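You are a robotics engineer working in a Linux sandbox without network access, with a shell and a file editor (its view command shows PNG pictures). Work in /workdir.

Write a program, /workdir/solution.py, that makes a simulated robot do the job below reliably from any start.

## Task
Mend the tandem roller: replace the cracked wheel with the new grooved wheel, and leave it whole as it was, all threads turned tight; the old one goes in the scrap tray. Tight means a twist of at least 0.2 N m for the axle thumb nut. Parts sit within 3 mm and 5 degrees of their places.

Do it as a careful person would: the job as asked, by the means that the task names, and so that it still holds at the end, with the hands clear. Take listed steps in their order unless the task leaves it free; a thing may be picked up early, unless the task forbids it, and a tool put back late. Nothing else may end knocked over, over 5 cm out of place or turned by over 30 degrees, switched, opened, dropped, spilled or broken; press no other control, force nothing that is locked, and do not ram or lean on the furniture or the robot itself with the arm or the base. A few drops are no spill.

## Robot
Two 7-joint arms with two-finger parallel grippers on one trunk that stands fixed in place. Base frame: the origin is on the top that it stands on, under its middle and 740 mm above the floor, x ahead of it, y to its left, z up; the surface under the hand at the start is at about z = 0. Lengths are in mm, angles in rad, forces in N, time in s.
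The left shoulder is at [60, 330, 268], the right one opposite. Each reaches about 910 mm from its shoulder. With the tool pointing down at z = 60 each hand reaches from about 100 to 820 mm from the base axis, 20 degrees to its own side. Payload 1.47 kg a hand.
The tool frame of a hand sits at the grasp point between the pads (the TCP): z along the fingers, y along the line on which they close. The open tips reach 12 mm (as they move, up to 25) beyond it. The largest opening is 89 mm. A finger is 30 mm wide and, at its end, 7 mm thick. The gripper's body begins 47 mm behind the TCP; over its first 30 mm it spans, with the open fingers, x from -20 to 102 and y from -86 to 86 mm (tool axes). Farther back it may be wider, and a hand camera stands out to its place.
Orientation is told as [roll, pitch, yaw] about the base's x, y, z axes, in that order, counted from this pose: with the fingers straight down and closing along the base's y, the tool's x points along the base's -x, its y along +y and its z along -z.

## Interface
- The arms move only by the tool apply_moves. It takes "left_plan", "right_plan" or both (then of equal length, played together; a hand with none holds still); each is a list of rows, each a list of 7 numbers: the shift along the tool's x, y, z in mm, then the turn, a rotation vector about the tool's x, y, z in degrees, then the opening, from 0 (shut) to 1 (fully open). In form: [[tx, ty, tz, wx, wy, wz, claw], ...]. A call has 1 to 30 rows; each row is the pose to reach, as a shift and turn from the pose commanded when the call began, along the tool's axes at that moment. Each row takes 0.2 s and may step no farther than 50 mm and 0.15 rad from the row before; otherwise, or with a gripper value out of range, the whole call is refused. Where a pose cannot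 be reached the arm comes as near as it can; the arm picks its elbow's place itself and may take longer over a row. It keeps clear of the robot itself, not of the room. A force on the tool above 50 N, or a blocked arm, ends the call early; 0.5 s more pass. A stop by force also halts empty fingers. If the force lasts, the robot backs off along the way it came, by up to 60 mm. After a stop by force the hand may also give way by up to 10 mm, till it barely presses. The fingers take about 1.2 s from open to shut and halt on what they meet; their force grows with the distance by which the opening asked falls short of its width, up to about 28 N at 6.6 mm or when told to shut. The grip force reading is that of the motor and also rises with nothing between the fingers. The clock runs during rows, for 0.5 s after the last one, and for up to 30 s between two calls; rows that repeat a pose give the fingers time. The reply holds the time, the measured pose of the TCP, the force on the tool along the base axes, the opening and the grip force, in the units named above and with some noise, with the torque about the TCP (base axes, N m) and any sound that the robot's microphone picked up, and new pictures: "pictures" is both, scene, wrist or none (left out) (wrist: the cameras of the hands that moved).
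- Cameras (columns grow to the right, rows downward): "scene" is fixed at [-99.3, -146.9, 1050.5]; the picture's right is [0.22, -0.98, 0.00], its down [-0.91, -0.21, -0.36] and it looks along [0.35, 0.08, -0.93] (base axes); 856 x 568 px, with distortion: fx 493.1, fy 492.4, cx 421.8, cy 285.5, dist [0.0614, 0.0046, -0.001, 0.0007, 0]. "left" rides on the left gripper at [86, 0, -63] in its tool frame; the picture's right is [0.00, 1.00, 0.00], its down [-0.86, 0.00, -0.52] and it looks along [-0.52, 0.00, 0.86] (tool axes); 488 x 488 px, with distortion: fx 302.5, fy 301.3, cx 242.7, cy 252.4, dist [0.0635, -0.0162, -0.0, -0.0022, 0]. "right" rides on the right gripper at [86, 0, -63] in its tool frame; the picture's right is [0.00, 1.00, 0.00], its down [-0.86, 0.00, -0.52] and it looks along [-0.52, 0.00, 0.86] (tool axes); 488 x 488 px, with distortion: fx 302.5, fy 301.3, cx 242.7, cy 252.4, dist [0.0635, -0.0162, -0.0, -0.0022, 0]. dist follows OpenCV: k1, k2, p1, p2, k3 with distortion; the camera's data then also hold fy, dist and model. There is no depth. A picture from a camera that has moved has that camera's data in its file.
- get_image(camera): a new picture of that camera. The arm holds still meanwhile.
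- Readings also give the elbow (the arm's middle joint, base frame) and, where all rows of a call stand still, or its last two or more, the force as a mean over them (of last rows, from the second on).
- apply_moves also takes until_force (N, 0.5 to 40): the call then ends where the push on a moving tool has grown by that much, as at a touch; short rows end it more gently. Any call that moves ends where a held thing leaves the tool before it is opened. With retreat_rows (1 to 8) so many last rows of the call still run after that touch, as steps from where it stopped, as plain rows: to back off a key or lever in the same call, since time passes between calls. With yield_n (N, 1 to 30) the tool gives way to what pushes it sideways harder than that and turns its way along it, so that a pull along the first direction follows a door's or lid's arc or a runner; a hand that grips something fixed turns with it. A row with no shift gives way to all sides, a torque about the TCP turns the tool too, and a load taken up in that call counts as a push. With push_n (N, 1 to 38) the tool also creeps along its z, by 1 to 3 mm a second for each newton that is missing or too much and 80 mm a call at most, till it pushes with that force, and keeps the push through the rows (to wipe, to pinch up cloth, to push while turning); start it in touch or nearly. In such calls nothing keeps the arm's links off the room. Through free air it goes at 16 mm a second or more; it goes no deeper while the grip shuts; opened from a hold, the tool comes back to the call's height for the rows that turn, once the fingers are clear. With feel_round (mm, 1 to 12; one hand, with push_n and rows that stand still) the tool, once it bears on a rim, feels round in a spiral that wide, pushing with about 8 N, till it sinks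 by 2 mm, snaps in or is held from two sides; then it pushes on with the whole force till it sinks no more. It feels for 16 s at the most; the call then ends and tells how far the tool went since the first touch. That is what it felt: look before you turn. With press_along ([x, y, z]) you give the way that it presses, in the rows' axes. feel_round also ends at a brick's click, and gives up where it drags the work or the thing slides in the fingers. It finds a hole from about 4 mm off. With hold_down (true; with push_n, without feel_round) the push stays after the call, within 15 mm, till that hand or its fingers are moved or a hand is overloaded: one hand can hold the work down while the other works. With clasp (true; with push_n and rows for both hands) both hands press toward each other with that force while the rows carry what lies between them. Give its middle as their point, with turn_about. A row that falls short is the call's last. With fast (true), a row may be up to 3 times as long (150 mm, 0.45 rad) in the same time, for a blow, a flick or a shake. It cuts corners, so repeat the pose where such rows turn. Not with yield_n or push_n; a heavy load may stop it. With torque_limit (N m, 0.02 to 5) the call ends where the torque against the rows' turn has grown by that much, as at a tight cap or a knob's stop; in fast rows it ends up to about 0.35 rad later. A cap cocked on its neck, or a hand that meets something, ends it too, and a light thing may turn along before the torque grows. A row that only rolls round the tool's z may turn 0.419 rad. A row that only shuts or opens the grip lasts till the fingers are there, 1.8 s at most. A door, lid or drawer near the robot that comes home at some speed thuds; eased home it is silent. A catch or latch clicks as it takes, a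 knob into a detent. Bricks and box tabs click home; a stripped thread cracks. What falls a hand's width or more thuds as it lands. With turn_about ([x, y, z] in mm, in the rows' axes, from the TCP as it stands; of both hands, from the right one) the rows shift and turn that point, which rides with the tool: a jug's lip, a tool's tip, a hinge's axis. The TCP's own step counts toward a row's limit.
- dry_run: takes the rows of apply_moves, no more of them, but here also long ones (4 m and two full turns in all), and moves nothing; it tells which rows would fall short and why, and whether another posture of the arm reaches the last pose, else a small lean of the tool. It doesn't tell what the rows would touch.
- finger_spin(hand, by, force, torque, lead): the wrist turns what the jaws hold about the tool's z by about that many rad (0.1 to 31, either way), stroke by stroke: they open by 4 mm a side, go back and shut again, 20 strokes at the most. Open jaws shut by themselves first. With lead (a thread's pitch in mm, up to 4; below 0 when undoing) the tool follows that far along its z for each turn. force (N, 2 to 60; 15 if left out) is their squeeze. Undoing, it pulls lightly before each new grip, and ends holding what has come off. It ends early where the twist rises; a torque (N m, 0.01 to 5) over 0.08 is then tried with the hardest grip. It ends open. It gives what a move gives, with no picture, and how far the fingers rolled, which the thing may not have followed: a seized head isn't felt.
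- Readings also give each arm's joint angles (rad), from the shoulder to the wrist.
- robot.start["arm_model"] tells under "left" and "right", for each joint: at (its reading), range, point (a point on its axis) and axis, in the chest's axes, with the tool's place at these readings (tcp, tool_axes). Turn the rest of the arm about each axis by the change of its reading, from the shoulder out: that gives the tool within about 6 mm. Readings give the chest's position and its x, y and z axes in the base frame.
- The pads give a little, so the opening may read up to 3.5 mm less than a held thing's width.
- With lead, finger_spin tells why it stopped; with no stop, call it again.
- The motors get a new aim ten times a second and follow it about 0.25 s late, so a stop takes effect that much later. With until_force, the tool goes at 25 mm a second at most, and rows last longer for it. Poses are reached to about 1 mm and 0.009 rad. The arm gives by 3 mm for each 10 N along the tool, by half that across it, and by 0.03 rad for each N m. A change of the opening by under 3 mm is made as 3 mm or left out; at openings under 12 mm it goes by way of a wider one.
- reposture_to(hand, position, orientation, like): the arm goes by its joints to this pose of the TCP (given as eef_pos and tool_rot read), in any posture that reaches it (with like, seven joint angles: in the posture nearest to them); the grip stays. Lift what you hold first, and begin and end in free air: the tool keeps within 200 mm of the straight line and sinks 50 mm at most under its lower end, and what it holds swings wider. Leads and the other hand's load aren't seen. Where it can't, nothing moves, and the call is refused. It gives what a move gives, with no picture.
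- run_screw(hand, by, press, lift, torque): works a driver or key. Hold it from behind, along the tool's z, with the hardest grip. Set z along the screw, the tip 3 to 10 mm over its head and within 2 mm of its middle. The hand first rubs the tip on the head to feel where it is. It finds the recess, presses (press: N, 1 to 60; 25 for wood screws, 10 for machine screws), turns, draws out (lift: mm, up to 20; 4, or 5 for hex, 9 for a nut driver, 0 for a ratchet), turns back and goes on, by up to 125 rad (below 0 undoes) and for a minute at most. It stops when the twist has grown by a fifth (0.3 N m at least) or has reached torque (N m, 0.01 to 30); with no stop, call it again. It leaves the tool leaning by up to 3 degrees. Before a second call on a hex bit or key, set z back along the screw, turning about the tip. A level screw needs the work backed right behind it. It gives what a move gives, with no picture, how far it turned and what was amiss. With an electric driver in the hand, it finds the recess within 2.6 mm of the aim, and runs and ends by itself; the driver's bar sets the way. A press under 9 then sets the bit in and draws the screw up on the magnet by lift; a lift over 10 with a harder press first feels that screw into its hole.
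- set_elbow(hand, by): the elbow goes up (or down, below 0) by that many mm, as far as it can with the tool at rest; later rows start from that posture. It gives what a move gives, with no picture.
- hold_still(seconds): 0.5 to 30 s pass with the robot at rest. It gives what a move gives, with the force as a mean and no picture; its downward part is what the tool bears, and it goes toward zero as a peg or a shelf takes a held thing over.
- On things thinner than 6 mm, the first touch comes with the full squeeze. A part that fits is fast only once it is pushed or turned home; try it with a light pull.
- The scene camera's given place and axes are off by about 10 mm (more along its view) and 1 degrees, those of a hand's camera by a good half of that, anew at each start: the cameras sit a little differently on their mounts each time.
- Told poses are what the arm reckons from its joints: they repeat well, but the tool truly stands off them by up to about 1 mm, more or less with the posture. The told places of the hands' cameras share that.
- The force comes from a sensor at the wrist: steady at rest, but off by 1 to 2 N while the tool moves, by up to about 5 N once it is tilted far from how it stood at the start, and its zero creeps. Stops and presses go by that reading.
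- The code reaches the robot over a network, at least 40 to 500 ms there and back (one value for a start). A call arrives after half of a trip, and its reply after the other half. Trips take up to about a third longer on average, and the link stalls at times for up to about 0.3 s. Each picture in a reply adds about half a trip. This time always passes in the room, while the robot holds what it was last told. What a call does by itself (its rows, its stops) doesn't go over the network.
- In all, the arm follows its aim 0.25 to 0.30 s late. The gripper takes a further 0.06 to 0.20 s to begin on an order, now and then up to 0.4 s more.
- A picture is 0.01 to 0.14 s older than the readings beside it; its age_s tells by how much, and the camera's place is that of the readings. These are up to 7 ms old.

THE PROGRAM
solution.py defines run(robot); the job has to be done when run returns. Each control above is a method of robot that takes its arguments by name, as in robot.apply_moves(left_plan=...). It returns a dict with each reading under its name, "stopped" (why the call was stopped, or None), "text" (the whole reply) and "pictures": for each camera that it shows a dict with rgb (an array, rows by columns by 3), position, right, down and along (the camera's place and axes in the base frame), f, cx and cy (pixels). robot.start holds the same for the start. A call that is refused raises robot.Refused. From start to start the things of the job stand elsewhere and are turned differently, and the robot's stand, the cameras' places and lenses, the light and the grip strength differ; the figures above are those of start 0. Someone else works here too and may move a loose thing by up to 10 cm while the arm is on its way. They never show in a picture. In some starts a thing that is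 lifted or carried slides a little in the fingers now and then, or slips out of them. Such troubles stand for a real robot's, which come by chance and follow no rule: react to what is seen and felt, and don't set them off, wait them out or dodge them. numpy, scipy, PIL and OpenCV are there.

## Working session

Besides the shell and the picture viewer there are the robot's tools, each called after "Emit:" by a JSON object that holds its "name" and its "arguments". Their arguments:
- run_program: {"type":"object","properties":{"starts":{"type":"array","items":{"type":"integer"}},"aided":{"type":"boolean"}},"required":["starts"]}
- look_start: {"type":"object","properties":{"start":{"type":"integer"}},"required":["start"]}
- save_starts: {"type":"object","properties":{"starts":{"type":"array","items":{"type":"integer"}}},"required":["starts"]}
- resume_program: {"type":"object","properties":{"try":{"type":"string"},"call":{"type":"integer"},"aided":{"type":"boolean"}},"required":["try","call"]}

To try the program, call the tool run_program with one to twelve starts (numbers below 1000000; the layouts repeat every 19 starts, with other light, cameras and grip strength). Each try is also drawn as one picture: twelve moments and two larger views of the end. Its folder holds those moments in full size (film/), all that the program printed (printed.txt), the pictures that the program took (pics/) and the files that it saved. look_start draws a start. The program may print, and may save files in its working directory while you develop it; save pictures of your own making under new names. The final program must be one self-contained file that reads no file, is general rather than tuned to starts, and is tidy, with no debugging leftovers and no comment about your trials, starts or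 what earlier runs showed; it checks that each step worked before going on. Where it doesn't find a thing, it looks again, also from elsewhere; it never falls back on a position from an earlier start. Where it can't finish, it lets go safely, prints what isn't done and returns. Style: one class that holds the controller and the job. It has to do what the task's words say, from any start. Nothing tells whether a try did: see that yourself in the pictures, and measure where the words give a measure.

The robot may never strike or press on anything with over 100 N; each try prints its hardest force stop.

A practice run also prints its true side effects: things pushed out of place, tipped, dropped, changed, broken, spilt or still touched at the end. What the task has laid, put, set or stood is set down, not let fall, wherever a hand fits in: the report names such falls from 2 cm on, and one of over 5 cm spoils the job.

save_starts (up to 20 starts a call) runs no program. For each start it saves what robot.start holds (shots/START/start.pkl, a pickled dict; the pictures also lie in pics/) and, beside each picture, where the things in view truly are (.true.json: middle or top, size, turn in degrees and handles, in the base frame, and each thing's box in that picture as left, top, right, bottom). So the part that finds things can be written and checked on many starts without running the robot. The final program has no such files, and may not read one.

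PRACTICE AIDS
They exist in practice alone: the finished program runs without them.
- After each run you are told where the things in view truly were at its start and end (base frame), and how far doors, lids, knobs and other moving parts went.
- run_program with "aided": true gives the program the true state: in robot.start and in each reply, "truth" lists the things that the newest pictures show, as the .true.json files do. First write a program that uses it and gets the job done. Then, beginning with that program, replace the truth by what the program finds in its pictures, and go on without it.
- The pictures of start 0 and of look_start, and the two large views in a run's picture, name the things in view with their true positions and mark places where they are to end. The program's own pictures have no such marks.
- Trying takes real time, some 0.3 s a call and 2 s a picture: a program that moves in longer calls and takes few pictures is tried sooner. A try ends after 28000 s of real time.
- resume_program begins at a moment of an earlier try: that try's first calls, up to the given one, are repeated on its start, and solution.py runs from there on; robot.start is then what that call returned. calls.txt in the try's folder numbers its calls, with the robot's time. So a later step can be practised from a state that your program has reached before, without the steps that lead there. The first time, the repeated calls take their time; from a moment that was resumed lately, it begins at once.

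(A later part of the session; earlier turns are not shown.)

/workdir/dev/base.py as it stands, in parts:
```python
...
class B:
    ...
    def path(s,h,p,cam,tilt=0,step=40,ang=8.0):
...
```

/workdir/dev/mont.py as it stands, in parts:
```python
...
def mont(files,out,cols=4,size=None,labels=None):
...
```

```bash
cd /workdir; for f in dev/e6.py dev/e8.py; do echo "== $f"; cat $f; done; cat dev/mont.py; cat shots/1/pics/000_scene.true.json | head -c 3000
```

```text
== dev/e6.py
ALL=['nut','cover','spacer','wheel','carriage']
def run(robot):
    b=B(robot); h='left'
    b.last=robot.hold_still(seconds=0.5); b.claw[h]=0
    R=down(-90)
    for dx,dy in [(0,0),(0,1),(0,-1.5),(1.5,0),(-2,0),(0,3),(-3,-3)]:
        c=[589.3+dx,64.8+dy]
        b.go(h,c+[80],R); b.go(h,c+[77],R); b.sh(h,('above',dx,dy))
        rep=b.go(h,c+[27],R,until_force=6,step=3,hold=0); b.sh(h,'  down')
        if b.pose(h)[0][2]>33:
            rep=b.got(robot.apply_moves(left_plan=[[0,0,0,0,0,0,0]]*10,push_n=8,feel_round=4,pictures='wrist')); b.sh(h,'  feel'); print(rep['text'].split('\n')[-1][:400]); print('  ',tr(rep,['grooved','carriage']))
        p=b.pose(h)[0]; b.go(h,[p[0],p[1],80],step=5)
== dev/e8.py
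def run(robot):
    b=B(robot); h='left'; b.claw[h]=0
    c=b.pose(h)[0]; c[:2]=[588.6,65.2]
    b.jaws(h,37); b.turn(h,-15); tot=0
    for i in range(10):
        b.go(h,c,down(b.yaw(h)),hold=0); b.jaws(h,0); y0=b.yaw(h)
        a=260 if i<8 else 40
        if i>=8: break
        rep=b.turn(h,a,dz=a/360,hold=2,torque_limit=0.15,pictures='wrist' if i>=7 else 'none'); b.sh(h,'turn'); d=(y0-b.yaw(h))%360; tot+=d; print(round(tot),tr(rep,['nut']) if i>=7 else '')
        c[2]-=d/360
        if rep['stopped']: break
        b.jaws(h,37); b.turn(h,-a)
    for k in range(60):
        rep=b.turn(h,4,hold=2); l=b.last; print(k,round(b.yaw(h),1),l['left_ft_torque'],l['left_force'],tail(l),tr(rep,['nut'])[:1] if k%6==0 else '')
        if abs(l['left_ft_torque'][2])>0.3:
            n=getattr(b,'nn',0)+1; b.nn=n
            if n>10: break
    print(tr(b.snap(h,'x'),['nut','roll']))
import sys,cv2,numpy as np
def mont(files,out,cols=4,size=None,labels=None):
    ims=[]
    for i,f in enumerate(files):
        im=cv2.imread(f) if isinstance(f,str) else f.copy()
        if size: im=cv2.resize(im,size if isinstance(size,tuple) else (size,size),interpolation=cv2.INTER_AREA if im.shape[1]>(size[0] if isinstance(size,tuple) else size) else cv2.INTER_CUBIC)
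        lab=labels[i] if labels else (f.split('/')[-1][:-4] if isinstance(f,str) else str(i))
        cv2.putText(im,str(lab),(3,14),cv2.FONT_HERSHEY_SIMPLEX,0.45,(0,255,255),1)
        ims.append(im)
    while len(ims)%cols: ims.append(np.zeros_like(ims[0]))
    cv2.imwrite(out,np.vstack([np.hstack(ims[i:i+cols]) for i in range(0,len(ims),cols)]))
if __name__=='__main__':
    mont(sys.argv[3:],'/workdir/v/a.png',int(sys.argv[1]),int(sys.argv[2]) or None)
{"time_s": 0.0, "things": [{"name": "grooved wheel", "centre": [679.0, 167.0, 7.0], "size": [48.0, 48.0, 14.0], "yaw": 22.0, "tilt": 0, "foot_top_z": [0.0, 14.0], "box": [312, 346, 344, 378]}, {"name": "grooved wheel", "centre": [511.0, 65.0, 13.0], "size": [48.0, 48.0, 14.0], "yaw": 180.0, "tilt": 0, "foot_top_z": [6.0, 20.0], "box": [386, 263, 411, 278]}, {"name": "carriage cover", "centre": [550.0, 57.0, 34.0], "size": [160.0, 46.0, 8.0], "yaw": 180.0, "tilt": 0, "foot_top_z": [29.0, 38.0], "box": [321, 233, 423, 297]}, {"name": "axle thumb nut", "centre": [589.0, 65.0, 45.0], "size": [27.0, 27.0, 16.0], "yaw": 180.0, "tilt": 0, "foot_top_z": [37.0, 53.0], "box": [343, 266, 360, 285]}, {"name": "axle thumb nut", "centre": [511.0, 65.0, 45.0], "size": [27.0, 27.0, 16.0], "yaw": 180.0, "tilt": 0, "foot_top_z": [37.0, 53.0], "box": [387, 247, 404, 265]}, {"name": "cracked wheel", "centre": [589.0, 65.0, 13.0], "size": [48.0, 48.0, 14.0], "yaw": 180.0, "tilt": 0, "foot_top_z": [6.0, 20.0], "box": [343, 282, 369, 298]}, {"name": "scrap tray", "top": [250.0, 80.0, 4.0], "size": [120.0, 90.0], "yaw": 180.0}, {"name": "scrap tray", "centre": [250.0, 80.0, 15.0], "size": [130.0, 100.0, 30.0], "yaw": 180.0, "tilt": 0, "foot_top_z": [0.0, 30.0], "box": [489, 168, 564, 251]}, {"name": "tandem roller carriage", "centre": [550.0,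 57.0, 24.0], "size": [160.0, 46.0, 48.0], "yaw": 180.0, "tilt": 0, "foot_top_z": [0.0, 49.0], "box": [323, 255, 422, 303]}, {"name": "leaflet", "centre": [667.0, -162.0, 133.0], "size": [420.0, 193.0, 265.0], "yaw": -175.0, "tilt": 0, "foot_top_z": [0.0, 265.0], "box": [40, 3, 392, 297]}]}
```

View /workdir/start0/pics/000_scene.png

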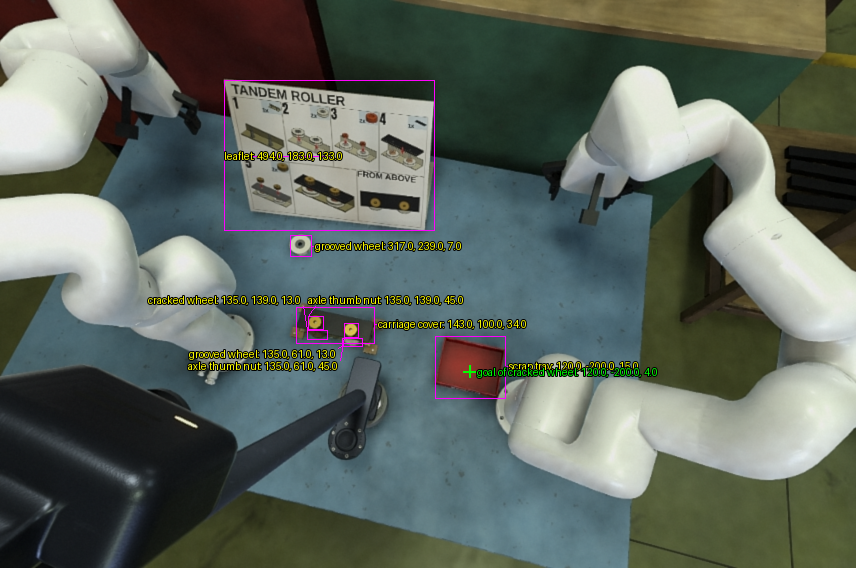

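```bash
cd /workdir; python3 dev/mont.py 4 0 $(for i in 1 2 3 4 5 6 7 8 9 10 11 12; do echo shots/$i/pics/000_scene.png; done) ; python3 - <<E
import cv2
im=cv2.imread('v/a.png'); print(im.shape); cv2.imwrite('v/a.png',cv2.resize(im,None,fx=0.58,fy=0.58,interpolation=cv2.INTER_AREA))
E
cat dev/e5.py; ls runs/006_start1 | head -80
```

```text
(1704, 3424, 3)
ALL=['nut','cover','spacer','wheel','carriage']
def run(robot):
    b=B(robot); h='left'
    p,R=b.pose('right'); b.go('right',[p[0],p[1],500],R)
    b.mv(h,[450,200,330],0); b.mv(h,[589,65,130],90)
    for ax in (0,1):
        out=[b.last['left_eef_pos']]
        for k in range(10):
            r=[0,0,0,0,0,0,1.]; r[ax]=0.25 if k<6 else -0.25
            b.got(robot.apply_moves(left_plan=[r,r])); out.append(b.last['left_eef_pos'])
        print(out)
    for k,(x,park) in enumerate([(589,[560,190]),(511,[500,190])]):
        z=65.
        b.mv(h,[x,65,110],90,mm=38); b.go(h,[x,65,z],step=15); b.turn(h,245); b.sh(h,'at nut')
        for i in range(12):
            b.go(h,[x,65,z],down(b.yaw(h)),hold=0)
            b.jaws(h,0)
            rep=b.turn(h,-260,dz=-260/360,hold=2); b.sh(h,'turn')
            z+=260/360
            if i>=8:
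                rep=b.got(robot.apply_moves(left_plan=[[0,0,-j,0,0,0,0] for j in range(1,7)],until_force=4)); b.sh(h,'pull')
                if not rep['stopped']: break
            b.jaws(h,37); b.turn(h,260)
        p,Rn=b.pose(h)
        b.go(h,p+[0,0,25],Rn,step=10); b.sh(h,'lift'); print(tr(b.snap(h,'held'),['nut']))
        b.mv(h,park+[100],90); b.go(h,park+[35]); b.go(h,park+[20],until_force=4,step=2); b.sh(h,'down'); 
        b.jaws(h,45); b.go(h,park+[70]); print(tr(b.snap(h,'parked'),['nut']))
        b.go(h,park+[110])
    b.mv(h,[550,65,110],90,mm=62); b.snap(h,'cover')
    b.mv(h,[550,57,100],0); b.snap(h,'cover')
    b.go(h,[550,57,53.5],down(180),step=15); b.go(h,[550,57,53.5],down(180)); b.snap(h,'cover'); b.jaws(h,0,2); b.sh(h,'cover shut'); b.snap(h,'cover')
    p,Rn=b.pose(h); b.go(h,p+[0,0,30],step=3,until_force=8); b.sh(h,'cover lift'); print(tr(b.snap(h,'cover'),ALL))
    b.mv(h,[520,270,100],0); b.snap(h,'cover'); b.go(h,[520,270,32]); b.go(h,[520,270,15],until_force=4,step=2); b.sh(h,'down'); b.jaws(h,62); b.go(h,[520,270,100]); print(tr(b.snap(h,'cover'),['cover']))
    b.mv(h,[550,65,110],90,mm=36); b.snap(h,'open')
    b.mv(h,[589,65,85],90); b.snap(h,'open'); b.go(h,[589,65,46.5],down(-90),step=15); b.go(h,[589,65,46.5],down(-90)); b.jaws(h,0,2); b.sh(h,'spacer shut'); b.snap(h,'spacer')
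    p,Rn=b.pose(h); b.go(h,p+[0,0,40],step=3,until_force=8); b.sh(h,'spacer lift'); print(tr(b.snap(h,'spacer'),['spacer']))
    b.mv(h,[440,190,100],90); b.go(h,[440,190,35]); b.go(h,[440,190,15],until_force=4,step=2); b.sh(h,'down'); b.jaws(h,36); b.go(h,[440,190,70]); print(tr(b.snap(h,'spacer'),['spacer'])); b.go(h,[440,190,100])
    b.mv(h,[589,65,85],90,mm=60); b.snap(h,'open'); b.go(h,[589,65,30.5],down(-90),step=15); b.go(h,[589,65,30.5],down(-90)); b.jaws(h,0,2); b.sh(h,'wheel shut'); b.snap(h,'wheel')
    p,Rn=b.pose(h); b.go(h,p+[0,0,60],step=3,until_force=8); b.sh(h,'wheel lift'); print(tr(b.snap(h,'wheel'),['cracked']))
    b.mv(h,[250,80,100],0); b.snap(h,'tray'); b.go(h,[250,80,35]); b.go(h,[250,80,15],until_force=4,step=2); b.sh(h,'down'); b.jaws(h,58); b.go(h,[250,80,110]); print(tr(b.snap(h,'tray'),['cracked']))
    b.mv(h,[550,65,110],90,mm=70); b.snap(h,'bare'); b.mv(h,[589,65,80],90); b.snap(h,'bare'); b.mv(h,[589,105,65],90); b.snap(h,'bare');b.mv(h,[589,105,100],90)
    b.mv(h,[679,167,90],90); b.snap(h,'new'); b.go(h,[679,167,24.5],down(-90),step=15); b.go(h,[679,167,24.5],down(-90)); b.jaws(h,0,2); b.sh(h,'new shut'); b.snap(h,'new')
    b.go(h,[679,167,90]); b.mv(h,[589,65,80],90); print(tr(b.snap(h,'new'),['wheel']))
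calls.txt
film
film.png
pics
printed.txt
snap_000_held.pkl
snap_001_parked.pkl
snap_002_held.pkl
snap_003_parked.pkl
snap_004_cover.pkl
snap_005_cover.pkl
snap_006_cover.pkl
snap_007_cover.pkl
snap_008_cover.pkl
snap_009_cover.pkl
snap_010_cover.pkl
snap_011_open.pkl
snap_012_open.pkl
snap_013_spacer.pkl
snap_014_spacer.pkl
snap_015_spacer.pkl
snap_016_open.pkl
snap_017_wheel.pkl
snap_018_wheel.pkl
snap_019_tray.pkl
snap_020_tray.pkl
snap_021_bare.pkl
snap_022_bare.pkl
snap_023_bare.pkl
snap_024_new.pkl
snap_025_new.pkl
snap_026_new.pkl
solution.py
```

View /workdir/v/a.png

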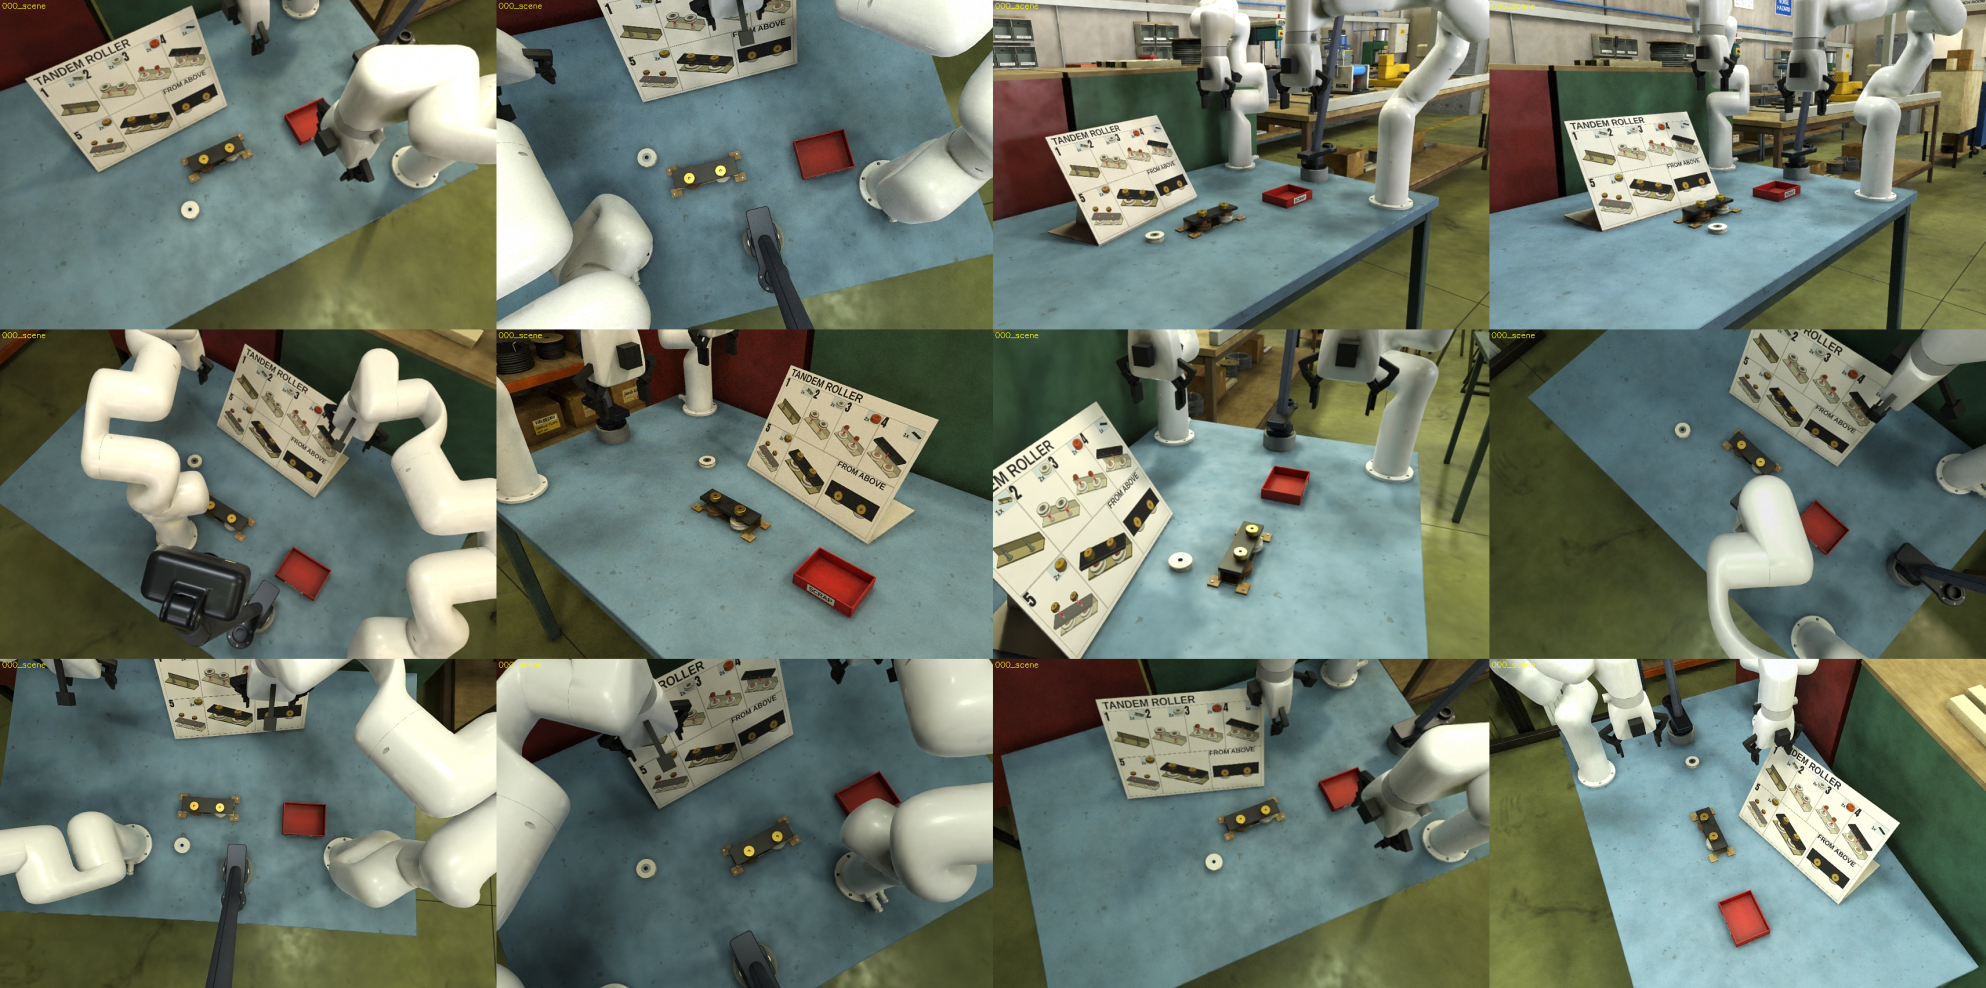

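```bash
cd /workdir; python3 - <<E
import pickle,glob,cv2,sys
sys.path.insert(0,'dev')
from mont import mont
fs=sorted(glob.glob('runs/006_start1/snap_*.pkl'))
sel=[0,1,4,5,7,8,10,11,12,14,15,16,18,19,20,21,22,23,24,26]
ims=[pickle.load(open(fs[i],'rb'))['pictures']['left']['rgb'][:,:,::-1].copy() for i in sel]
mont(ims,'v/a.png',5,400,[fs[i].split('snap_')[1] for i in sel])
E
python3 - <<E
import json
for i in range(19):
    t=json.load(open(f'/workdir/shots/{i}/pics/000_scene.true.json'))['things']
    d={}
    for x in t:
        if 'centre' in x: d.setdefault(x['name'],[]).append((x['centre'][:2],x['yaw'],x['centre'][2]))
    g=[w for w in d.get('grooved wheel',[]) if w[2]<10]
    print(i,'cover',d.get('carriage cover',[None])[0],'new',g[0][0] if g else None,'tray',d.get('scrap tray',[None])[0],'leaf',d.get('leaflet',[None])[0])
E
```

```text
0 cover ([143.0, 100.0], -90.0, 34.0) new [317.0, 239.0] tray ([120.0, -200.0], -90.0, 15.0) leaf ([494.0, 183.0], -85.0, 133.0)
1 cover ([550.0, 57.0], 180.0, 34.0) new [679.0, 167.0] tray ([250.0, 80.0], 180.0, 15.0) leaf ([667.0, -162.0], -175.0, 133.0)
2 cover ([193.0, 100.0], -90.0, 34.0) new [269.0, 237.0] tray ([170.0, -200.0], -90.0, 15.0) leaf ([517.0, 10.0], -89.0, 133.0)
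3 cover ([550.0, 57.0], -180.0, 34.0) new [715.0, 26.0] tray ([250.0, 80.0], 180.0, 15.0) leaf ([659.0, -190.0], -164.0, 133.0)
4 cover ([550.0, 57.0], 180.0, 34.0) new [622.0, 153.0] tray ([250.0, 80.0], 180.0, 15.0) leaf ([595.0, -148.0], 178.0, 133.0)
5 cover ([193.0, 250.0], -90.0, 34.0) new [296.0, 436.0] tray ([170.0, -50.0], -90.0, 15.0) leaf ([523.0, 240.0], -97.0, 133.0)
6 cover ([550.0, -57.0], 0.0, 34.0) new [339.0, 81.0] tray None leaf ([661.0, 203.0], -10.0, 133.0)
7 cover ([550.0, 57.0], 180.0, 34.0) new [609.0, -55.0] tray ([250.0, 80.0], 180.0, 15.0) leaf ([674.0, -222.0], -175.0, 133.0)
8 cover ([550.0, 57.0], 180.0, 34.0) new [767.0, 147.0] tray ([250.0, 80.0], 180.0, 15.0) leaf ([555.0, -172.0], -173.0, 133.0)
9 cover ([193.0, 100.0], -90.0, 34.0) new [66.0, 173.0] tray ([170.0, -200.0], -90.0, 15.0) leaf ([535.0, 32.0], -81.0, 133.0)
10 cover ([243.0, -150.0], -90.0, 34.0) new [323.0, 131.0] tray ([220.0, -450.0], -90.0, 15.0) leaf ([561.0, -165.0], -87.0, 133.0)
11 cover ([550.0, 57.0], 180.0, 34.0) new [703.0, 144.0] tray ([250.0, 80.0], 180.0, 15.0) leaf ([648.0, -177.0], 164.0, 133.0)
12 cover ([450.0, -57.0], 0.0, 34.0) new [143.0, -9.0] tray None leaf ([585.0, 208.0], 19.0, 133.0)
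13 cover ([550.0, 57.0], 180.0, 34.0) new [729.0, -6.0] tray ([250.0, 80.0], 180.0, 15.0) leaf ([660.0, -200.0], 167.0, 133.0)
14 cover ([350.0, -57.0], 0.0, 34.0) new [188.0, -94.0] tray ([650.0, -80.0], 0.0, 15.0) leaf ([481.0, 155.0], 8.0, 133.0)
15 cover ([550.0, -57.0], 0.0, 34.0) new [227.0, -111.0] tray None leaf ([584.0, 171.0], -4.0, 133.0)
16 cover ([550.0, -57.0], 0.0, 34.0) new [429.0, 26.0] tray None leaf ([610.0, 181.0], -4.0, 133.0)
17 cover ([550.0, 57.0], 180.0, 34.0) new [659.0, -30.0] tray ([250.0, 80.0], 180.0, 15.0) leaf ([686.0, -231.0], -180.0, 133.0)
18 cover ([193.0, 250.0], -90.0, 34.0) new None tray ([170.0, -50.0], -90.0, 15.0) leaf ([469.0, 329.0], -78.0, 133.0)
```

View /workdir/v/a.png

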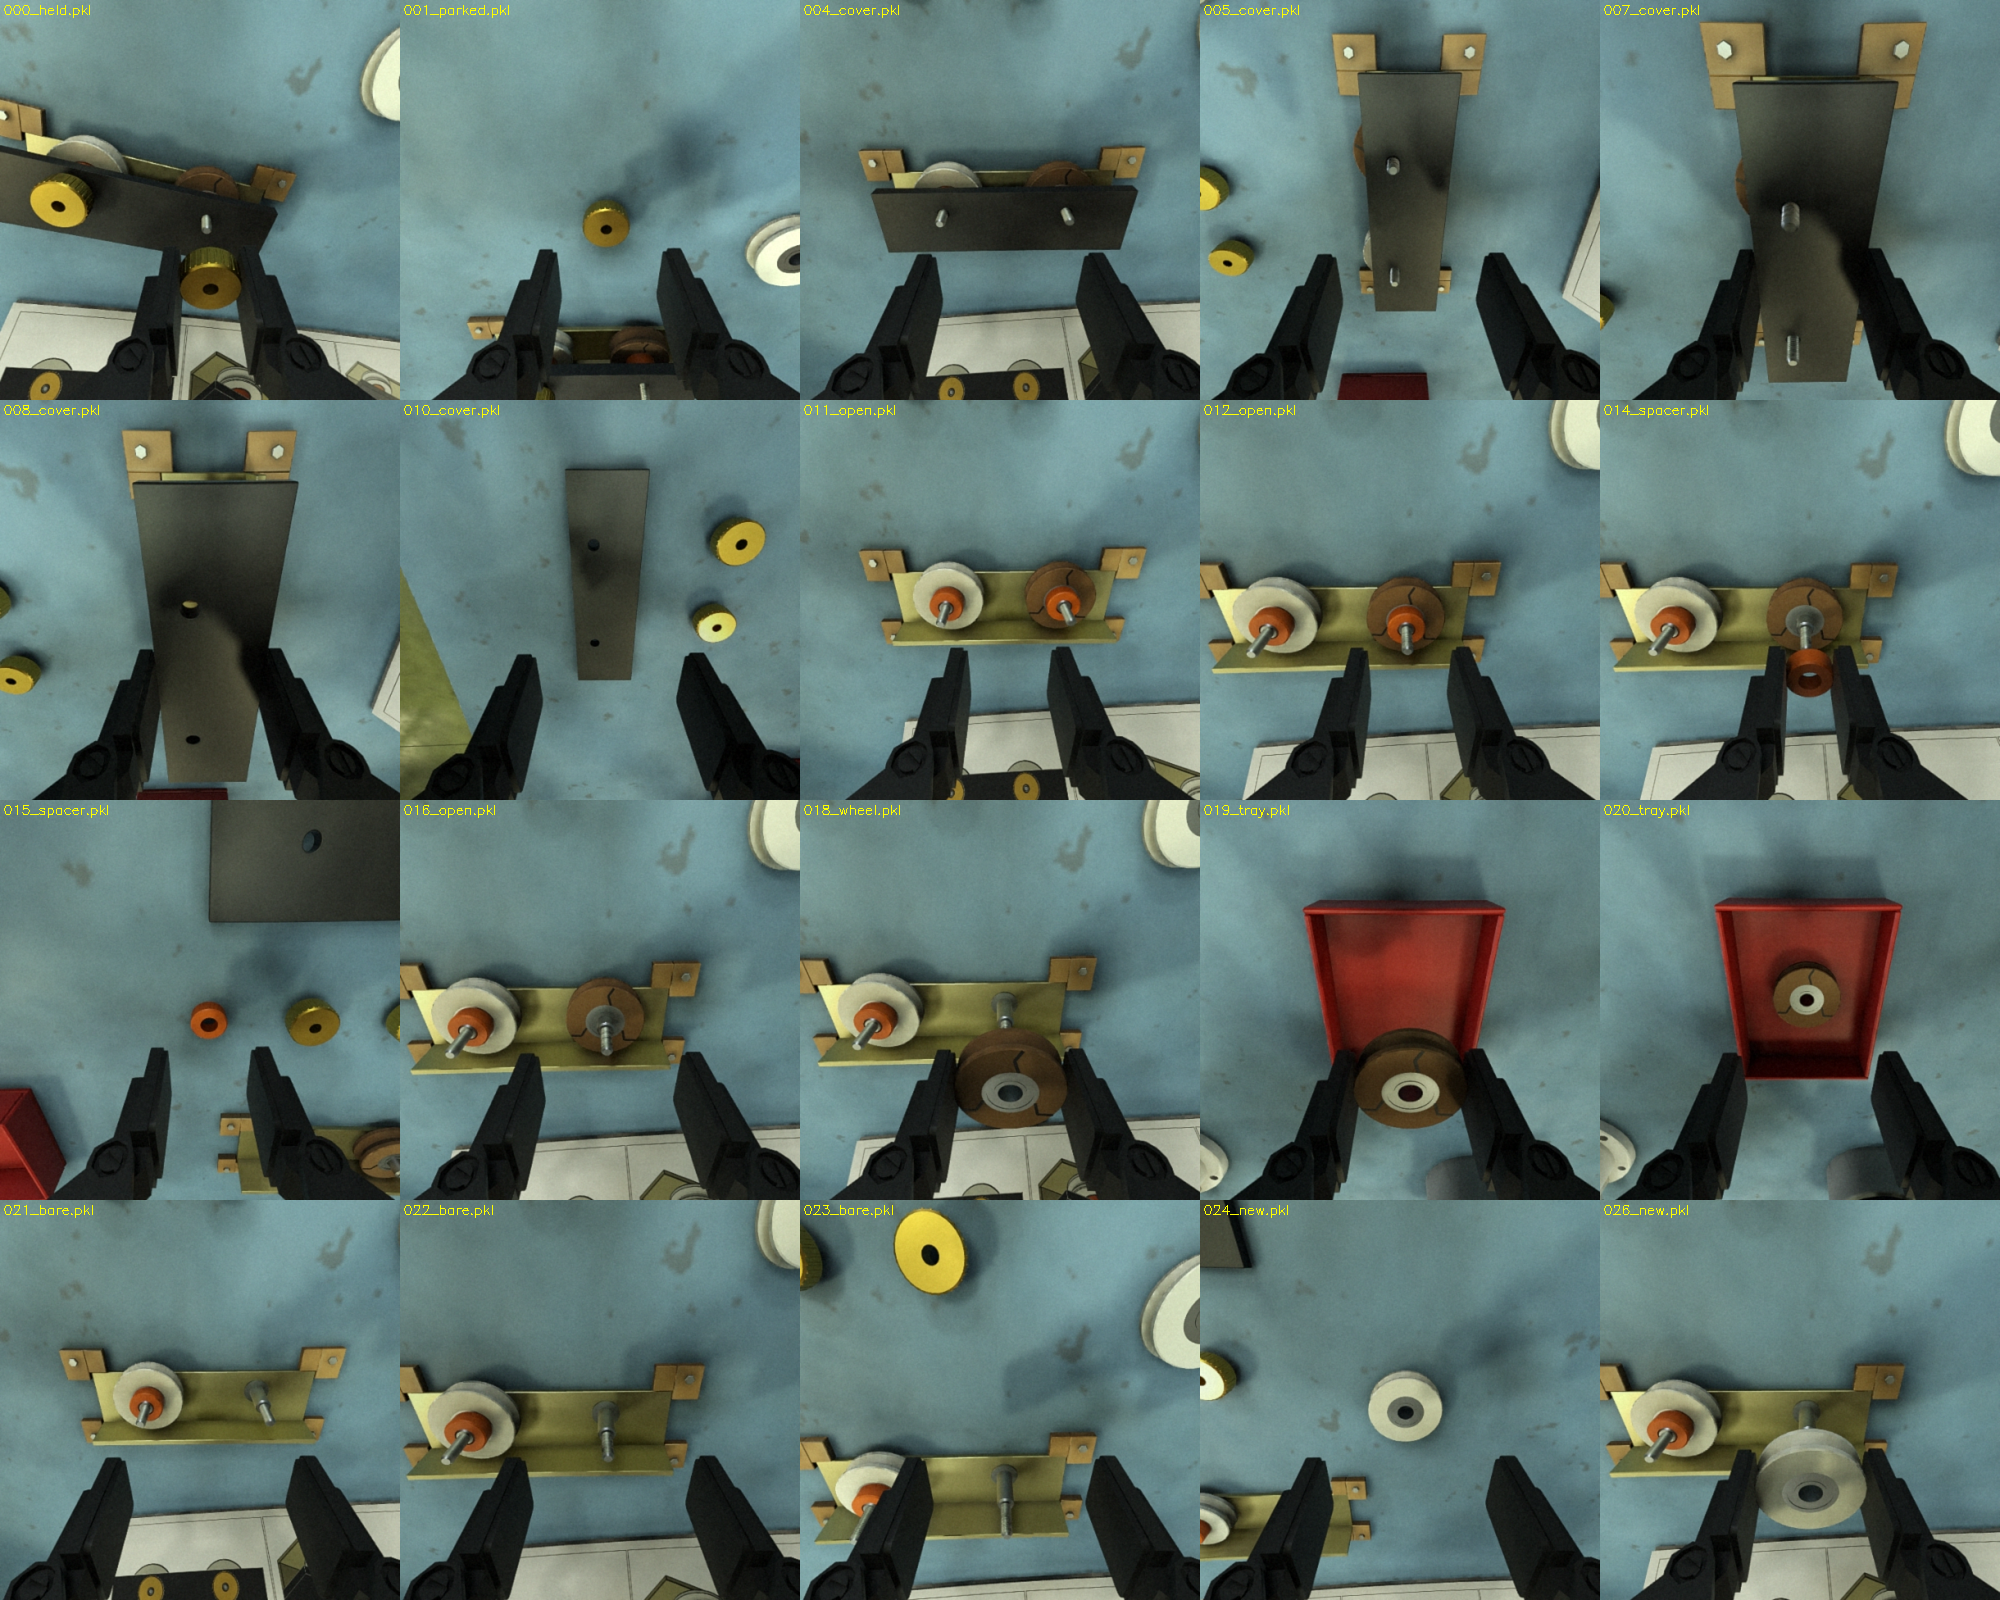

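```bash
cd /workdir; cat dev/e9.py; for s in 0 5 9; do echo "=== $s"; cut -c1-260 runs/010_start$s/printed.txt | head -40; done
```

```text
import re
def short(t):
    m=re.findall(r'\(row \d+: ([^;]*);',t)
    return 'ok' if 'fall short' not in t else (m[0][:28] if m else t[:60])
def run(robot):
    b=B(robot)
    T=robot.start['truth']
    nuts=[t['centre'] for t in T if 'nut' in t['name']]; cov=[t for t in T if 'cover' in t['name']][0]
    a=np.radians(cov['yaw']); u=np.array([np.cos(a),np.sin(a)]); v=np.array([-u[1],u[0]]); o=np.array(cov['centre'][:2])-8*v
    front=cov['yaw']-90; tray=o+300*u-15*v
    new=[t['centre'] for t in T if t['name']=='grooved wheel' and t['centre'][2]<10]
    for h in ('left','right'):
        p,R=b.pose(h); b.go(h,[p[0],p[1],500],R)
    h=min(('left','right'),key=lambda h:np.hypot(o[0]-60,o[1]-(330 if h=='left' else -330)))
    print('arm',h,o,front)
    sh=np.array([60,330 if h=='left' else -330]); d=o-sh; r=np.linalg.norm(d); hov=sh+d/r*max(r,260)
    b.mv(h,[*hov,340],b.az(h,hov)); b.mv(h,[*hov,140],b.az(h,hov),mm=40); print(b.last[h+'_joint angles'],b.last[h+'_elbow'])
    robot.get_image(camera='scene')
    for k in (-39,39):
        s=o+k*u; az=b.az(h,s)
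        b.claw[h]=0.43
        print('stud',k,'r',round(np.linalg.norm(s-sh)),[(f,short(b.dry(h,[*s,65],az+f))) for f in (-150,-120,-90,0,90,120,150)])
        b.claw[h]=0.68
        print('  wheel',[(f,short(b.dry(h,[*s,30],front+f))) for f in (0,180)])
    print('cover',[(f,short(b.dry(h,[*(o+8*v),53],front+f))) for f in (90,-90)])
    print('tray',[(du,f,tl,short(b.dry(h,[*(tray+du*u),28],front+f,tl))) for du in (-25,) for f,tl in ((0,0),(90,0),(180,0),(270,0))])
    tp=tray-25*u
    print('traytilt',[(f,tl,short(b.dry(h,[*tp,35],b.az(h,tp)+f,tl))) for f,tl in ((0,10),(0,20),(0,30),(0,-20),(150,-20),(150,-30))])
    for n in new: print('new',n,[(f,short(b.dry(h,[*n[:2],24],front+f))) for f in (0,90,180,270)])
=== 0
arm left [135. 100.] -180.0
[0.646, -0.777, 0.634, 2.848, 0.504, 1.026, -0.407] [-99.0, 411.1, 506.9]
stud -39 r 205 [(-150, 'ok'), (-120, 'ok'), (-90, 'ok'), (0, 'ok'), (90, 'ok'), (120, 'ok'), (150, 'ok')]
  wheel [(0, 'ok'), (180, 'ok')]
stud 39 r 279 [(-150, 'ok'), (-120, 'ok'), (-90, 'ok'), (0, 'ok'), (90, 'ok'), (120, 'ok'), (150, 'ok')]
  wheel [(0, 'ok'), (180, 'ok')]
cover [(90, 'ok'), (-90, 'ok')]
tray [(-25, 0, 0, 'ok'), (-25, 90, 0, 'ok'), (-25, 180, 0, 'ok'), (-25, 270, 0, 'ok')]
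traytilt [(0, 10, 'ok'), (0, 20, 'ok'), (0, 30, 'ok'), (0, -20, 'the arm would meet the other'), (150, -20, 'ok'), (150, -30, 'ok')]
new [317.0, 239.0, 7.0] [(0, 'ok'), (90, 'ok'), (180, 'ok'), (270, 'ok')]
=== 5
arm left [185. 250.] -180.0
[0.312, -0.672, 0.272, 2.869, 0.213, 0.934, -0.176] [-80.1, 360.0, 529.1]
stud -39 r 132 [(-150, 'joint 2, 4 at its end (1 is '), (-120, 'joint 2, 4 at its end (1 is '), (-90, 'joint 2, 4 at its end (1 is '), (0, 'joint 2, 4 at its end (1 is '), (90, 'joint 2, 4 at its end (1 is '), (120, 'joint 2, 4 at its end (1 is '), (150, 'join
  wheel [(0, 'joint 2, 4 at its end (1 is '), (180, 'joint 2, 4 at its end (1 is ')]
stud 39 r 173 [(-150, 'ok'), (-120, 'ok'), (-90, 'ok'), (0, 'ok'), (90, 'ok'), (120, 'ok'), (150, 'joint 4, 7 at its end (1 is ')]
  wheel [(0, 'ok'), (180, 'ok')]
cover [(90, 'joint 2, 4 at its end (1 is '), (-90, 'joint 2, 4 at its end (1 is ')]
tray [(-25, 0, 0, 'ok'), (-25, 90, 0, 'ok'), (-25, 180, 0, 'ok'), (-25, 270, 0, 'ok')]
traytilt [(0, 10, 'ok'), (0, 20, 'ok'), (0, 30, 'ok'), (0, -20, 'ok'), (150, -20, 'ok'), (150, -30, 'ok')]
new [296.0, 436.0, 7.0] [(0, 'ok'), (90, 'ok'), (180, 'ok'), (270, 'ok')]
=== 9
arm left [185. 100.] -180.0
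[0.84, -0.653, 0.248, 2.861, 0.192, 0.929, -0.15] [-40.9, 424.1, 532.0]
stud -39 r 228 [(-150, 'ok'), (-120, 'ok'), (-90, 'ok'), (0, 'ok'), (90, 'ok'), (120, 'ok'), (150, 'ok')]
  wheel [(0, 'ok'), (180, 'ok')]
stud 39 r 297 [(-150, 'ok'), (-120, 'ok'), (-90, 'ok'), (0, 'ok'), (90, 'ok'), (120, 'ok'), (150, 'ok')]
  wheel [(0, 'ok'), (180, 'ok')]
cover [(90, 'ok'), (-90, 'ok')]
tray [(-25, 0, 0, 'ok'), (-25, 90, 0, 'ok'), (-25, 180, 0, 'ok'), (-25, 270, 0, 'ok')]
traytilt [(0, 10, 'ok'), (0, 20, 'ok'), (0, 30, 'ok'), (0, -20, 'ok'), (150, -20, 'ok'), (150, -30, 'ok')]
new [66.0, 173.0, 7.0] [(0, 'joint 4 at its end (1 is at '), (90, 'joint 4 at its end (1 is at '), (180, 'joint 4 at its end (1 is at '), (270, 'joint 4, 7 at its end (1 is ')]
```

```bash
cd /workdir; python3 - <<E
import pickle,numpy as np
for i in range(19):
    s=pickle.load(open(f'shots/{i}/start.pkl','rb'))
    print(i,*[(np.round(s[h+'_eef_pos']).astype(int).tolist(),np.round(s[h+'_tool_rot'],1).tolist(),np.round(s[h+'_joint angles'],1).tolist(),np.round(s[h+'_elbow']).astype(int).tolist()) for h in ('left','right')])
print(s['arm_model']['left'])
E
```

```text
0 ([426, 478, 244], [0.0, 0.0, 0.0], [-0.9, -0.3, 0.4, 2.3, 0.1, 1.1, 2.6], [52, 288, 563]) ([434, -330, 244], [0.0, 0.0, 0.0], [1.4, -0.9, -1.0, 2.3, -0.7, 1.4, -2.5], [62, -538, 481])
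1 ([371, 276, 316], [0.0, 0.0, -0.0], [1.1, -0.8, -0.7, 2.3, -0.4, 1.5, -2.5], [15, 503, 506]) ([383, -80, 287], [0.0, 0.0, 0.0], [0.8, -0.2, -0.1, 2.1, -0.0, 1.3, -2.5], [51, -345, 565])
2 ([391, 366, 309], [0.0, 0.0, 0.0], [-0.7, -0.6, 0.5, 2.3, 0.2, 1.4, 2.8], [-15, 236, 540]) ([461, -47, 244], [0.0, 0.0, 0.0], [0.5, 0.1, 0.2, 1.9, -0.0, 1.2, -2.5], [118, -292, 557])
3 ([397, 237, 329], [0.0, 0.0, 0.0], [1.1, -0.6, -0.6, 2.2, -0.3, 1.5, -2.5], [35, 459, 535]) ([376, -108, 301], [0.0, -0.0, 0.0], [0.9, -0.3, -0.3, 2.2, -0.1, 1.3, -2.4], [44, -377, 562])
4 ([387, 253, 296], [0.0, 0.0, 0.0], [0.7, -0.5, -0.4, 2.3, -0.2, 1.3, -2.7], [-8, 415, 545]) ([384, -76, 348], [0.0, 0.0, 0.0], [0.7, -0.2, -0.0, 1.9, -0.0, 1.4, -2.5], [50, -341, 565])
5 ([406, 496, 306], [0.0, -0.0, -0.0], [-0.8, -0.3, 0.3, 2.1, 0.1, 1.3, 2.6], [34, 285, 561]) ([462, 25, 306], [0.0, 0.0, 0.0], [0.6, 0.2, 0.2, 1.6, -0.0, 1.4, -2.4], [147, -264, 545])
6 ([380, 96, 324], [0.0, 0.0, 0.0], [0.7, -0.3, -0.1, 2.1, -0.0, 1.4, -2.5], [38, 351, 564]) ([414, -207, 310], [0.0, 0.0, 0.0], [1.4, -0.6, -0.8, 2.1, -0.4, 1.4, -2.4], [75, -465, 533])
7 ([418, 200, 308], [0.0, 0.0, 0.0], [0.6, -0.3, -0.3, 2.1, -0.1, 1.3, -2.7], [27, 372, 561]) ([430, -170, 273], [0.0, 0.0, 0.0], [1.4, -0.4, -0.9, 2.2, -0.3, 1.3, -2.4], [88, -425, 549])
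8 ([397, 239, 277], [0.0, 0.0, 0.0], [1.3, -0.7, -0.8, 2.3, -0.5, 1.4, -2.4], [60, 500, 512]) ([367, -136, 344], [0.0, 0.0, 0.0], [1.0, -0.4, -0.4, 2.1, -0.2, 1.5, -2.4], [39, -406, 555])
9 ([417, 354, 312], [0.0, 0.0, 0.0], [1.2, -0.8, -0.9, 2.2, -0.6, 1.5, -2.7], [24, 509, 503]) ([388, -56, 327], [0.0, 0.0, -0.0], [0.6, -0.2, 0.1, 1.9, 0.0, 1.4, -2.5], [58, -327, 566])
10 ([462, -23, 299], [0.0, 0.0, 0.0], [0.5, 0.2, 0.2, 1.6, -0.0, 1.3, -2.4], [147, 266, 545]) ([438, -468, 275], [-0.0, -0.0, 0.0], [-1.1, -0.3, 0.7, 2.2, 0.2, 1.2, 2.6], [65, -262, 558])
11 ([383, 259, 309], [0.0, 0.0, -0.0], [0.9, -0.6, -0.5, 2.3, -0.3, 1.4, -2.6], [0, 445, 536]) ([453, -93, 260], [0.0, 0.0, 0.0], [0.4, -0.1, 0.1, 2.0, 0.0, 1.2, -2.6], [91, -310, 563])
12 ([443, 131, 283], [0.0, 0.0, 0.0], [0.8, -0.2, -0.3, 2.0, -0.1, 1.2, -2.6], [73, 340, 565]) ([337, -199, 344], [0.0, 0.0, 0.0], [1.1, -0.7, -0.4, 2.2, -0.3, 1.5, -2.4], [12, -468, 527])
13 ([547, 340, 238], [0.0, 0.0, 0.0], [1.8, -0.6, -1.5, 1.9, -0.6, 1.3, -2.7], [147, 484, 508]) ([451, -105, 276], [0.0, 0.0, -0.0], [0.5, -0.1, -0.0, 2.0, -0.0, 1.2, -2.6], [83, -317, 565])
14 ([385, 70, 334], [0.0, 0.0, 0.0], [0.7, -0.2, -0.0, 2.0, -0.0, 1.4, -2.5], [53, 338, 566]) ([379, -265, 324], [0.0, 0.0, 0.0], [1.3, -0.8, -0.7, 2.2, -0.5, 1.6, -2.4], [39, -511, 503])
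15 ([444, 129, 254], [0.0, 0.0, 0.0], [0.7, -0.1, -0.2, 2.1, -0.0, 1.2, -2.6], [76, 333, 565]) ([379, -265, 303], [0.0, -0.0, 0.0], [1.3, -0.8, -0.7, 2.3, -0.5, 1.5, -2.4], [37, -515, 500])
16 ([377, 104, 293], [0.0, 0.0, 0.0], [0.8, -0.3, -0.1, 2.2, -0.0, 1.3, -2.5], [38, 362, 563]) ([387, -254, 348], [-0.0, -0.0, 0.0], [1.3, -0.7, -0.7, 2.1, -0.5, 1.6, -2.4], [51, -500, 512])
17 ([406, 224, 267], [0.0, -0.0, 0.0], [0.6, -0.4, -0.3, 2.3, -0.1, 1.2, -2.7], [12, 385, 557]) ([376, -108, 329], [0.0, 0.0, -0.0], [0.8, -0.3, -0.2, 2.1, -0.1, 1.4, -2.5], [38, -369, 562])
18 ([382, 514, 327], [0.0, 0.0, 0.0], [-0.8, -0.4, 0.2, 2.1, 0.1, 1.4, 2.5], [25, 280, 560]) ([390, 30, 299], [0.0, 0.0, 0.0], [0.8, 0.0, 0.1, 1.8, -0.0, 1.3, -2.3], [102, -285, 559])
{'at': [-0.7772, -0.37437, 0.21206, 2.11935, 0.07854, 1.39068, 2.54818], 'range': [[-3.05433, 3.05433], [-2.02458, 2.05949], [-3.05433, 3.05433], [-0.05236, 3.15905], [-3.05433, 3.05433], [-1.65806, 3.10669], [-3.05433, 3.05433]], 'point': [[60.0, 330.0, 0.0], [60.0, 330.0, 0.0], [-16.4, 254.9, 272.7], [25.4, 280.5, 291.5], [319.6, 471.7, 305.8], [319.6, 471.7, 305.8], [382.5, 514.1, 208.7]], 'axis': [[0.0, 0.0, -1.0], [-0.7013, 0.7129, 0.0], [0.2607, 0.2565, -0.9307], [-0.5459, 0.8343, 0.077], [-0.8154, -0.5502, 0.1802], [-0.5594, 0.8289, -0.0002], [0.0007, 0.0008, 1.0]], 'slides': [False, False, False, False, False, False, False], 'tcp': [382.4, 514.0, 58.9], 'tool_axes': [[-1.0, -0.0003, 0.0007], [-0.0003, 1.0, -0.0008], [-0.0007, -0.0008, -1.0]]}
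```

```bash
cd /workdir; df -h . | tail -1; ls runs/006_start1/pics | head -8; cat runs/006_start1/pics/$(ls runs/006_start1/pics | grep json | sed -n 5p); echo; grep -h -m3 "fall short" runs/00[2-9]*/printed.txt | cut -c1-700 | head -5; head -5 runs/006_start1/calls.txt; cat dev/cols.py | head -30
python3 - <<E
import pickle,numpy as np,cv2
# finger outline: back-project to plane x=15 (front face) of the tool frame
d=pickle.load(open('runs/006_start1/snap_020_tray.pkl','rb'))['pictures']['left']
print({k:v for k,v in d.items() if k!='rgb'})
im=d['rgb'][:,:,::-1]
C=np.array([86,0,-63.]);R=np.array([[0,1,0],[-.857,0,-.515],[-.515,0,.857]])
ys=np.arange(-100,100,.25);zs=np.arange(-60,40,.25)
Y,Z=np.meshgrid(ys,zs);P=np.stack([np.full_like(Y,15),Y,Z],-1)-C
q=P@R.T;x=q[...,0]/q[...,2];y=q[...,1]/q[...,2];r=np.minimum(x*x+y*y,2.5);k=1+.0635*r-.0162*r*r
o=cv2.remap(im,(302.5*x*k+242.7).astype('f4'),(301.3*y*k+252.4).astype('f4'),cv2.INTER_CUBIC)
o=(255*(o/255.)**.5).astype('u1')
for t in range(0,800,40): cv2.line(o,(t,0),(t,400),(0,255,255) if t==400 else (0,120,120),1)
for t in range(0,400,40): cv2.line(o,(0,t),(800,t),(0,255,255) if t==240 else (0,120,120),1)
cv2.imwrite('v/a.png',o)
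E
```

```text
/dev/vda        252G  1.6G   80G   2% /
000_left.json
000_left.png
000_right.json
000_right.png
000_scene.json
000_scene.png
091_left.json
091_left.png
{"position": [560.0, 276.3, 133.2], "right": [1.0, 0.0015, -0.0022], "down": [0.0024, -0.8552, 0.5183], "along": [-0.0011, -0.5183, -0.8552], "f": 302.5, "cx": 242.7, "cy": 252.4, "fy": 301.3, "dist": [0.0635, -0.0162, -0.0, -0.0022, 0], "model": "radial", "age_s": 0.106}
{'stopped': None, 'text': 'left hand would fall short: row 1 (row 1: joint 7 at its end (1 is at the shoulder); short by 66.0 mm and 0.367 rad; another posture of the arm reaches the last pose)', 'left hand would fall short': 'row 1 (row 1: joint 7 at its end (1 is at the shoulder); short by 66.0 mm and 0.367 rad; another posture of the arm reaches the last pose)', 'truth': [{'name': 'grooved wheel', 'centre': [679.0, 167.0, 7.0], 'size': [48.0, 48.0, 14.0], 'yaw': 22.0, 'tilt': 0, 'foot_top_z': [0.0, 14.0]}, {'name': 'grooved wheel', 'centre': [511.0, 65.0, 13.0], 'size': [48.0, 48.0, 14.0], 'yaw': 180.0, 'tilt': 0, 'foot_top_z': [6.0, 20.0]}, {'name': 'carriage cover', 'centre': [550.0, 57
{'stopped': None, 'text': 'left hand would fall short: row 1 (row 1: the arm is stretched; short by 238.0 mm and 0.0 rad; no clear posture reaches the last pose from here)', 'left hand would fall short': 'row 1 (row 1: the arm is stretched; short by 238.0 mm and 0.0 rad; no clear posture reaches the last pose from here)', 'truth': [{'name': 'grooved wheel', 'centre': [679.0, 167.0, 7.0], 'size': [48.0, 48.0, 14.0], 'yaw': 22.0, 'tilt': 0, 'foot_top_z': [0.0, 14.0]}, {'name': 'grooved wheel', 'centre': [511.0, 65.0, 13.0], 'size': [48.0, 48.0, 14.0], 'yaw': 180.0, 'tilt': 0, 'foot_top_z': [6.0, 20.0]}, {'name': 'carriage cover', 'centre': [550.0, 57.0,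 34.0], 'size': [160.0, 46.0, 8.0], 'yaw'
{'stopped': None, 'text': "left hand would fall short: row 2 (row 2: the arm would meet the robot's body; short by 138.0 mm and 0.0 rad; no clear posture reaches the last pose from here)", 'left hand would fall short': "row 2 (row 2: the arm would meet the robot's body; short by 138.0 mm and 0.0 rad; no clear posture reaches the last pose from here)", 'truth': [{'name': 'grooved wheel', 'centre': [679.0, 167.0, 7.0], 'size': [48.0, 48.0, 14.0], 'yaw': 22.0, 'tilt': 0, 'foot_top_z': [0.0, 14.0]}, {'name': 'grooved wheel', 'centre': [511.0, 65.0, 13.0], 'size': [48.0, 48.0, 14.0], 'yaw': 180.0, 'tilt': 0, 'foot_top_z': [6.0, 20.0]}, {'name': 'carriage cover', 'centre': [550.0, 57.0, 34.0], 'si
1 2.4 s apply_moves
2 7.8 s apply_moves
3 11.0 s apply_moves
4 12.0 s apply_moves
5 13.0 s apply_moves
import pickle,json,numpy as np,cv2
np.set_printoptions(precision=2,suppress=True,linewidth=200)
for s in range(19):
    st=pickle.load(open(f'/workdir/shots/{s}/start.pkl','rb'))
    out=[]
    for c in ('scene','left','right'):
        im=st['pictures'][c]['rgb'].astype(float)
        sm=cv2.blur(im,(5,5))
        m=(sm[...,2]>1.15*sm[...,0]+4)&(sm[...,2]>0.9*sm[...,1])&(sm[...,1]>1.08*sm[...,0])&(sm[...,2]>45)
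        t=np.median(sm[m],0); n=np.std((im-sm)[m],0).mean()
        out.append(f'{c[0]} {m.mean():.2f} g{t[1]:4.0f} r/g {t[0]/t[1]:.2f} b/g {t[2]/t[1]:.2f} n{n:.1f}')
    print(s,' | '.join(out))
{'position': array([336. ,  80.5, 173. ]), 'right': array([ 0.0064, -1.    , -0.0054]), 'down': array([-0.8561, -0.0082,  0.5168]), 'along': array([-0.5168,  0.0013, -0.8562]), 'f': 302.5, 'cx': 242.7, 'cy': 252.4, 'fy': 301.3, 'dist': array([ 0.0635, -0.0162, -0.    , -0.0022,  0.    ]), 'model': 'radial', 'age_s': 0.085}
```

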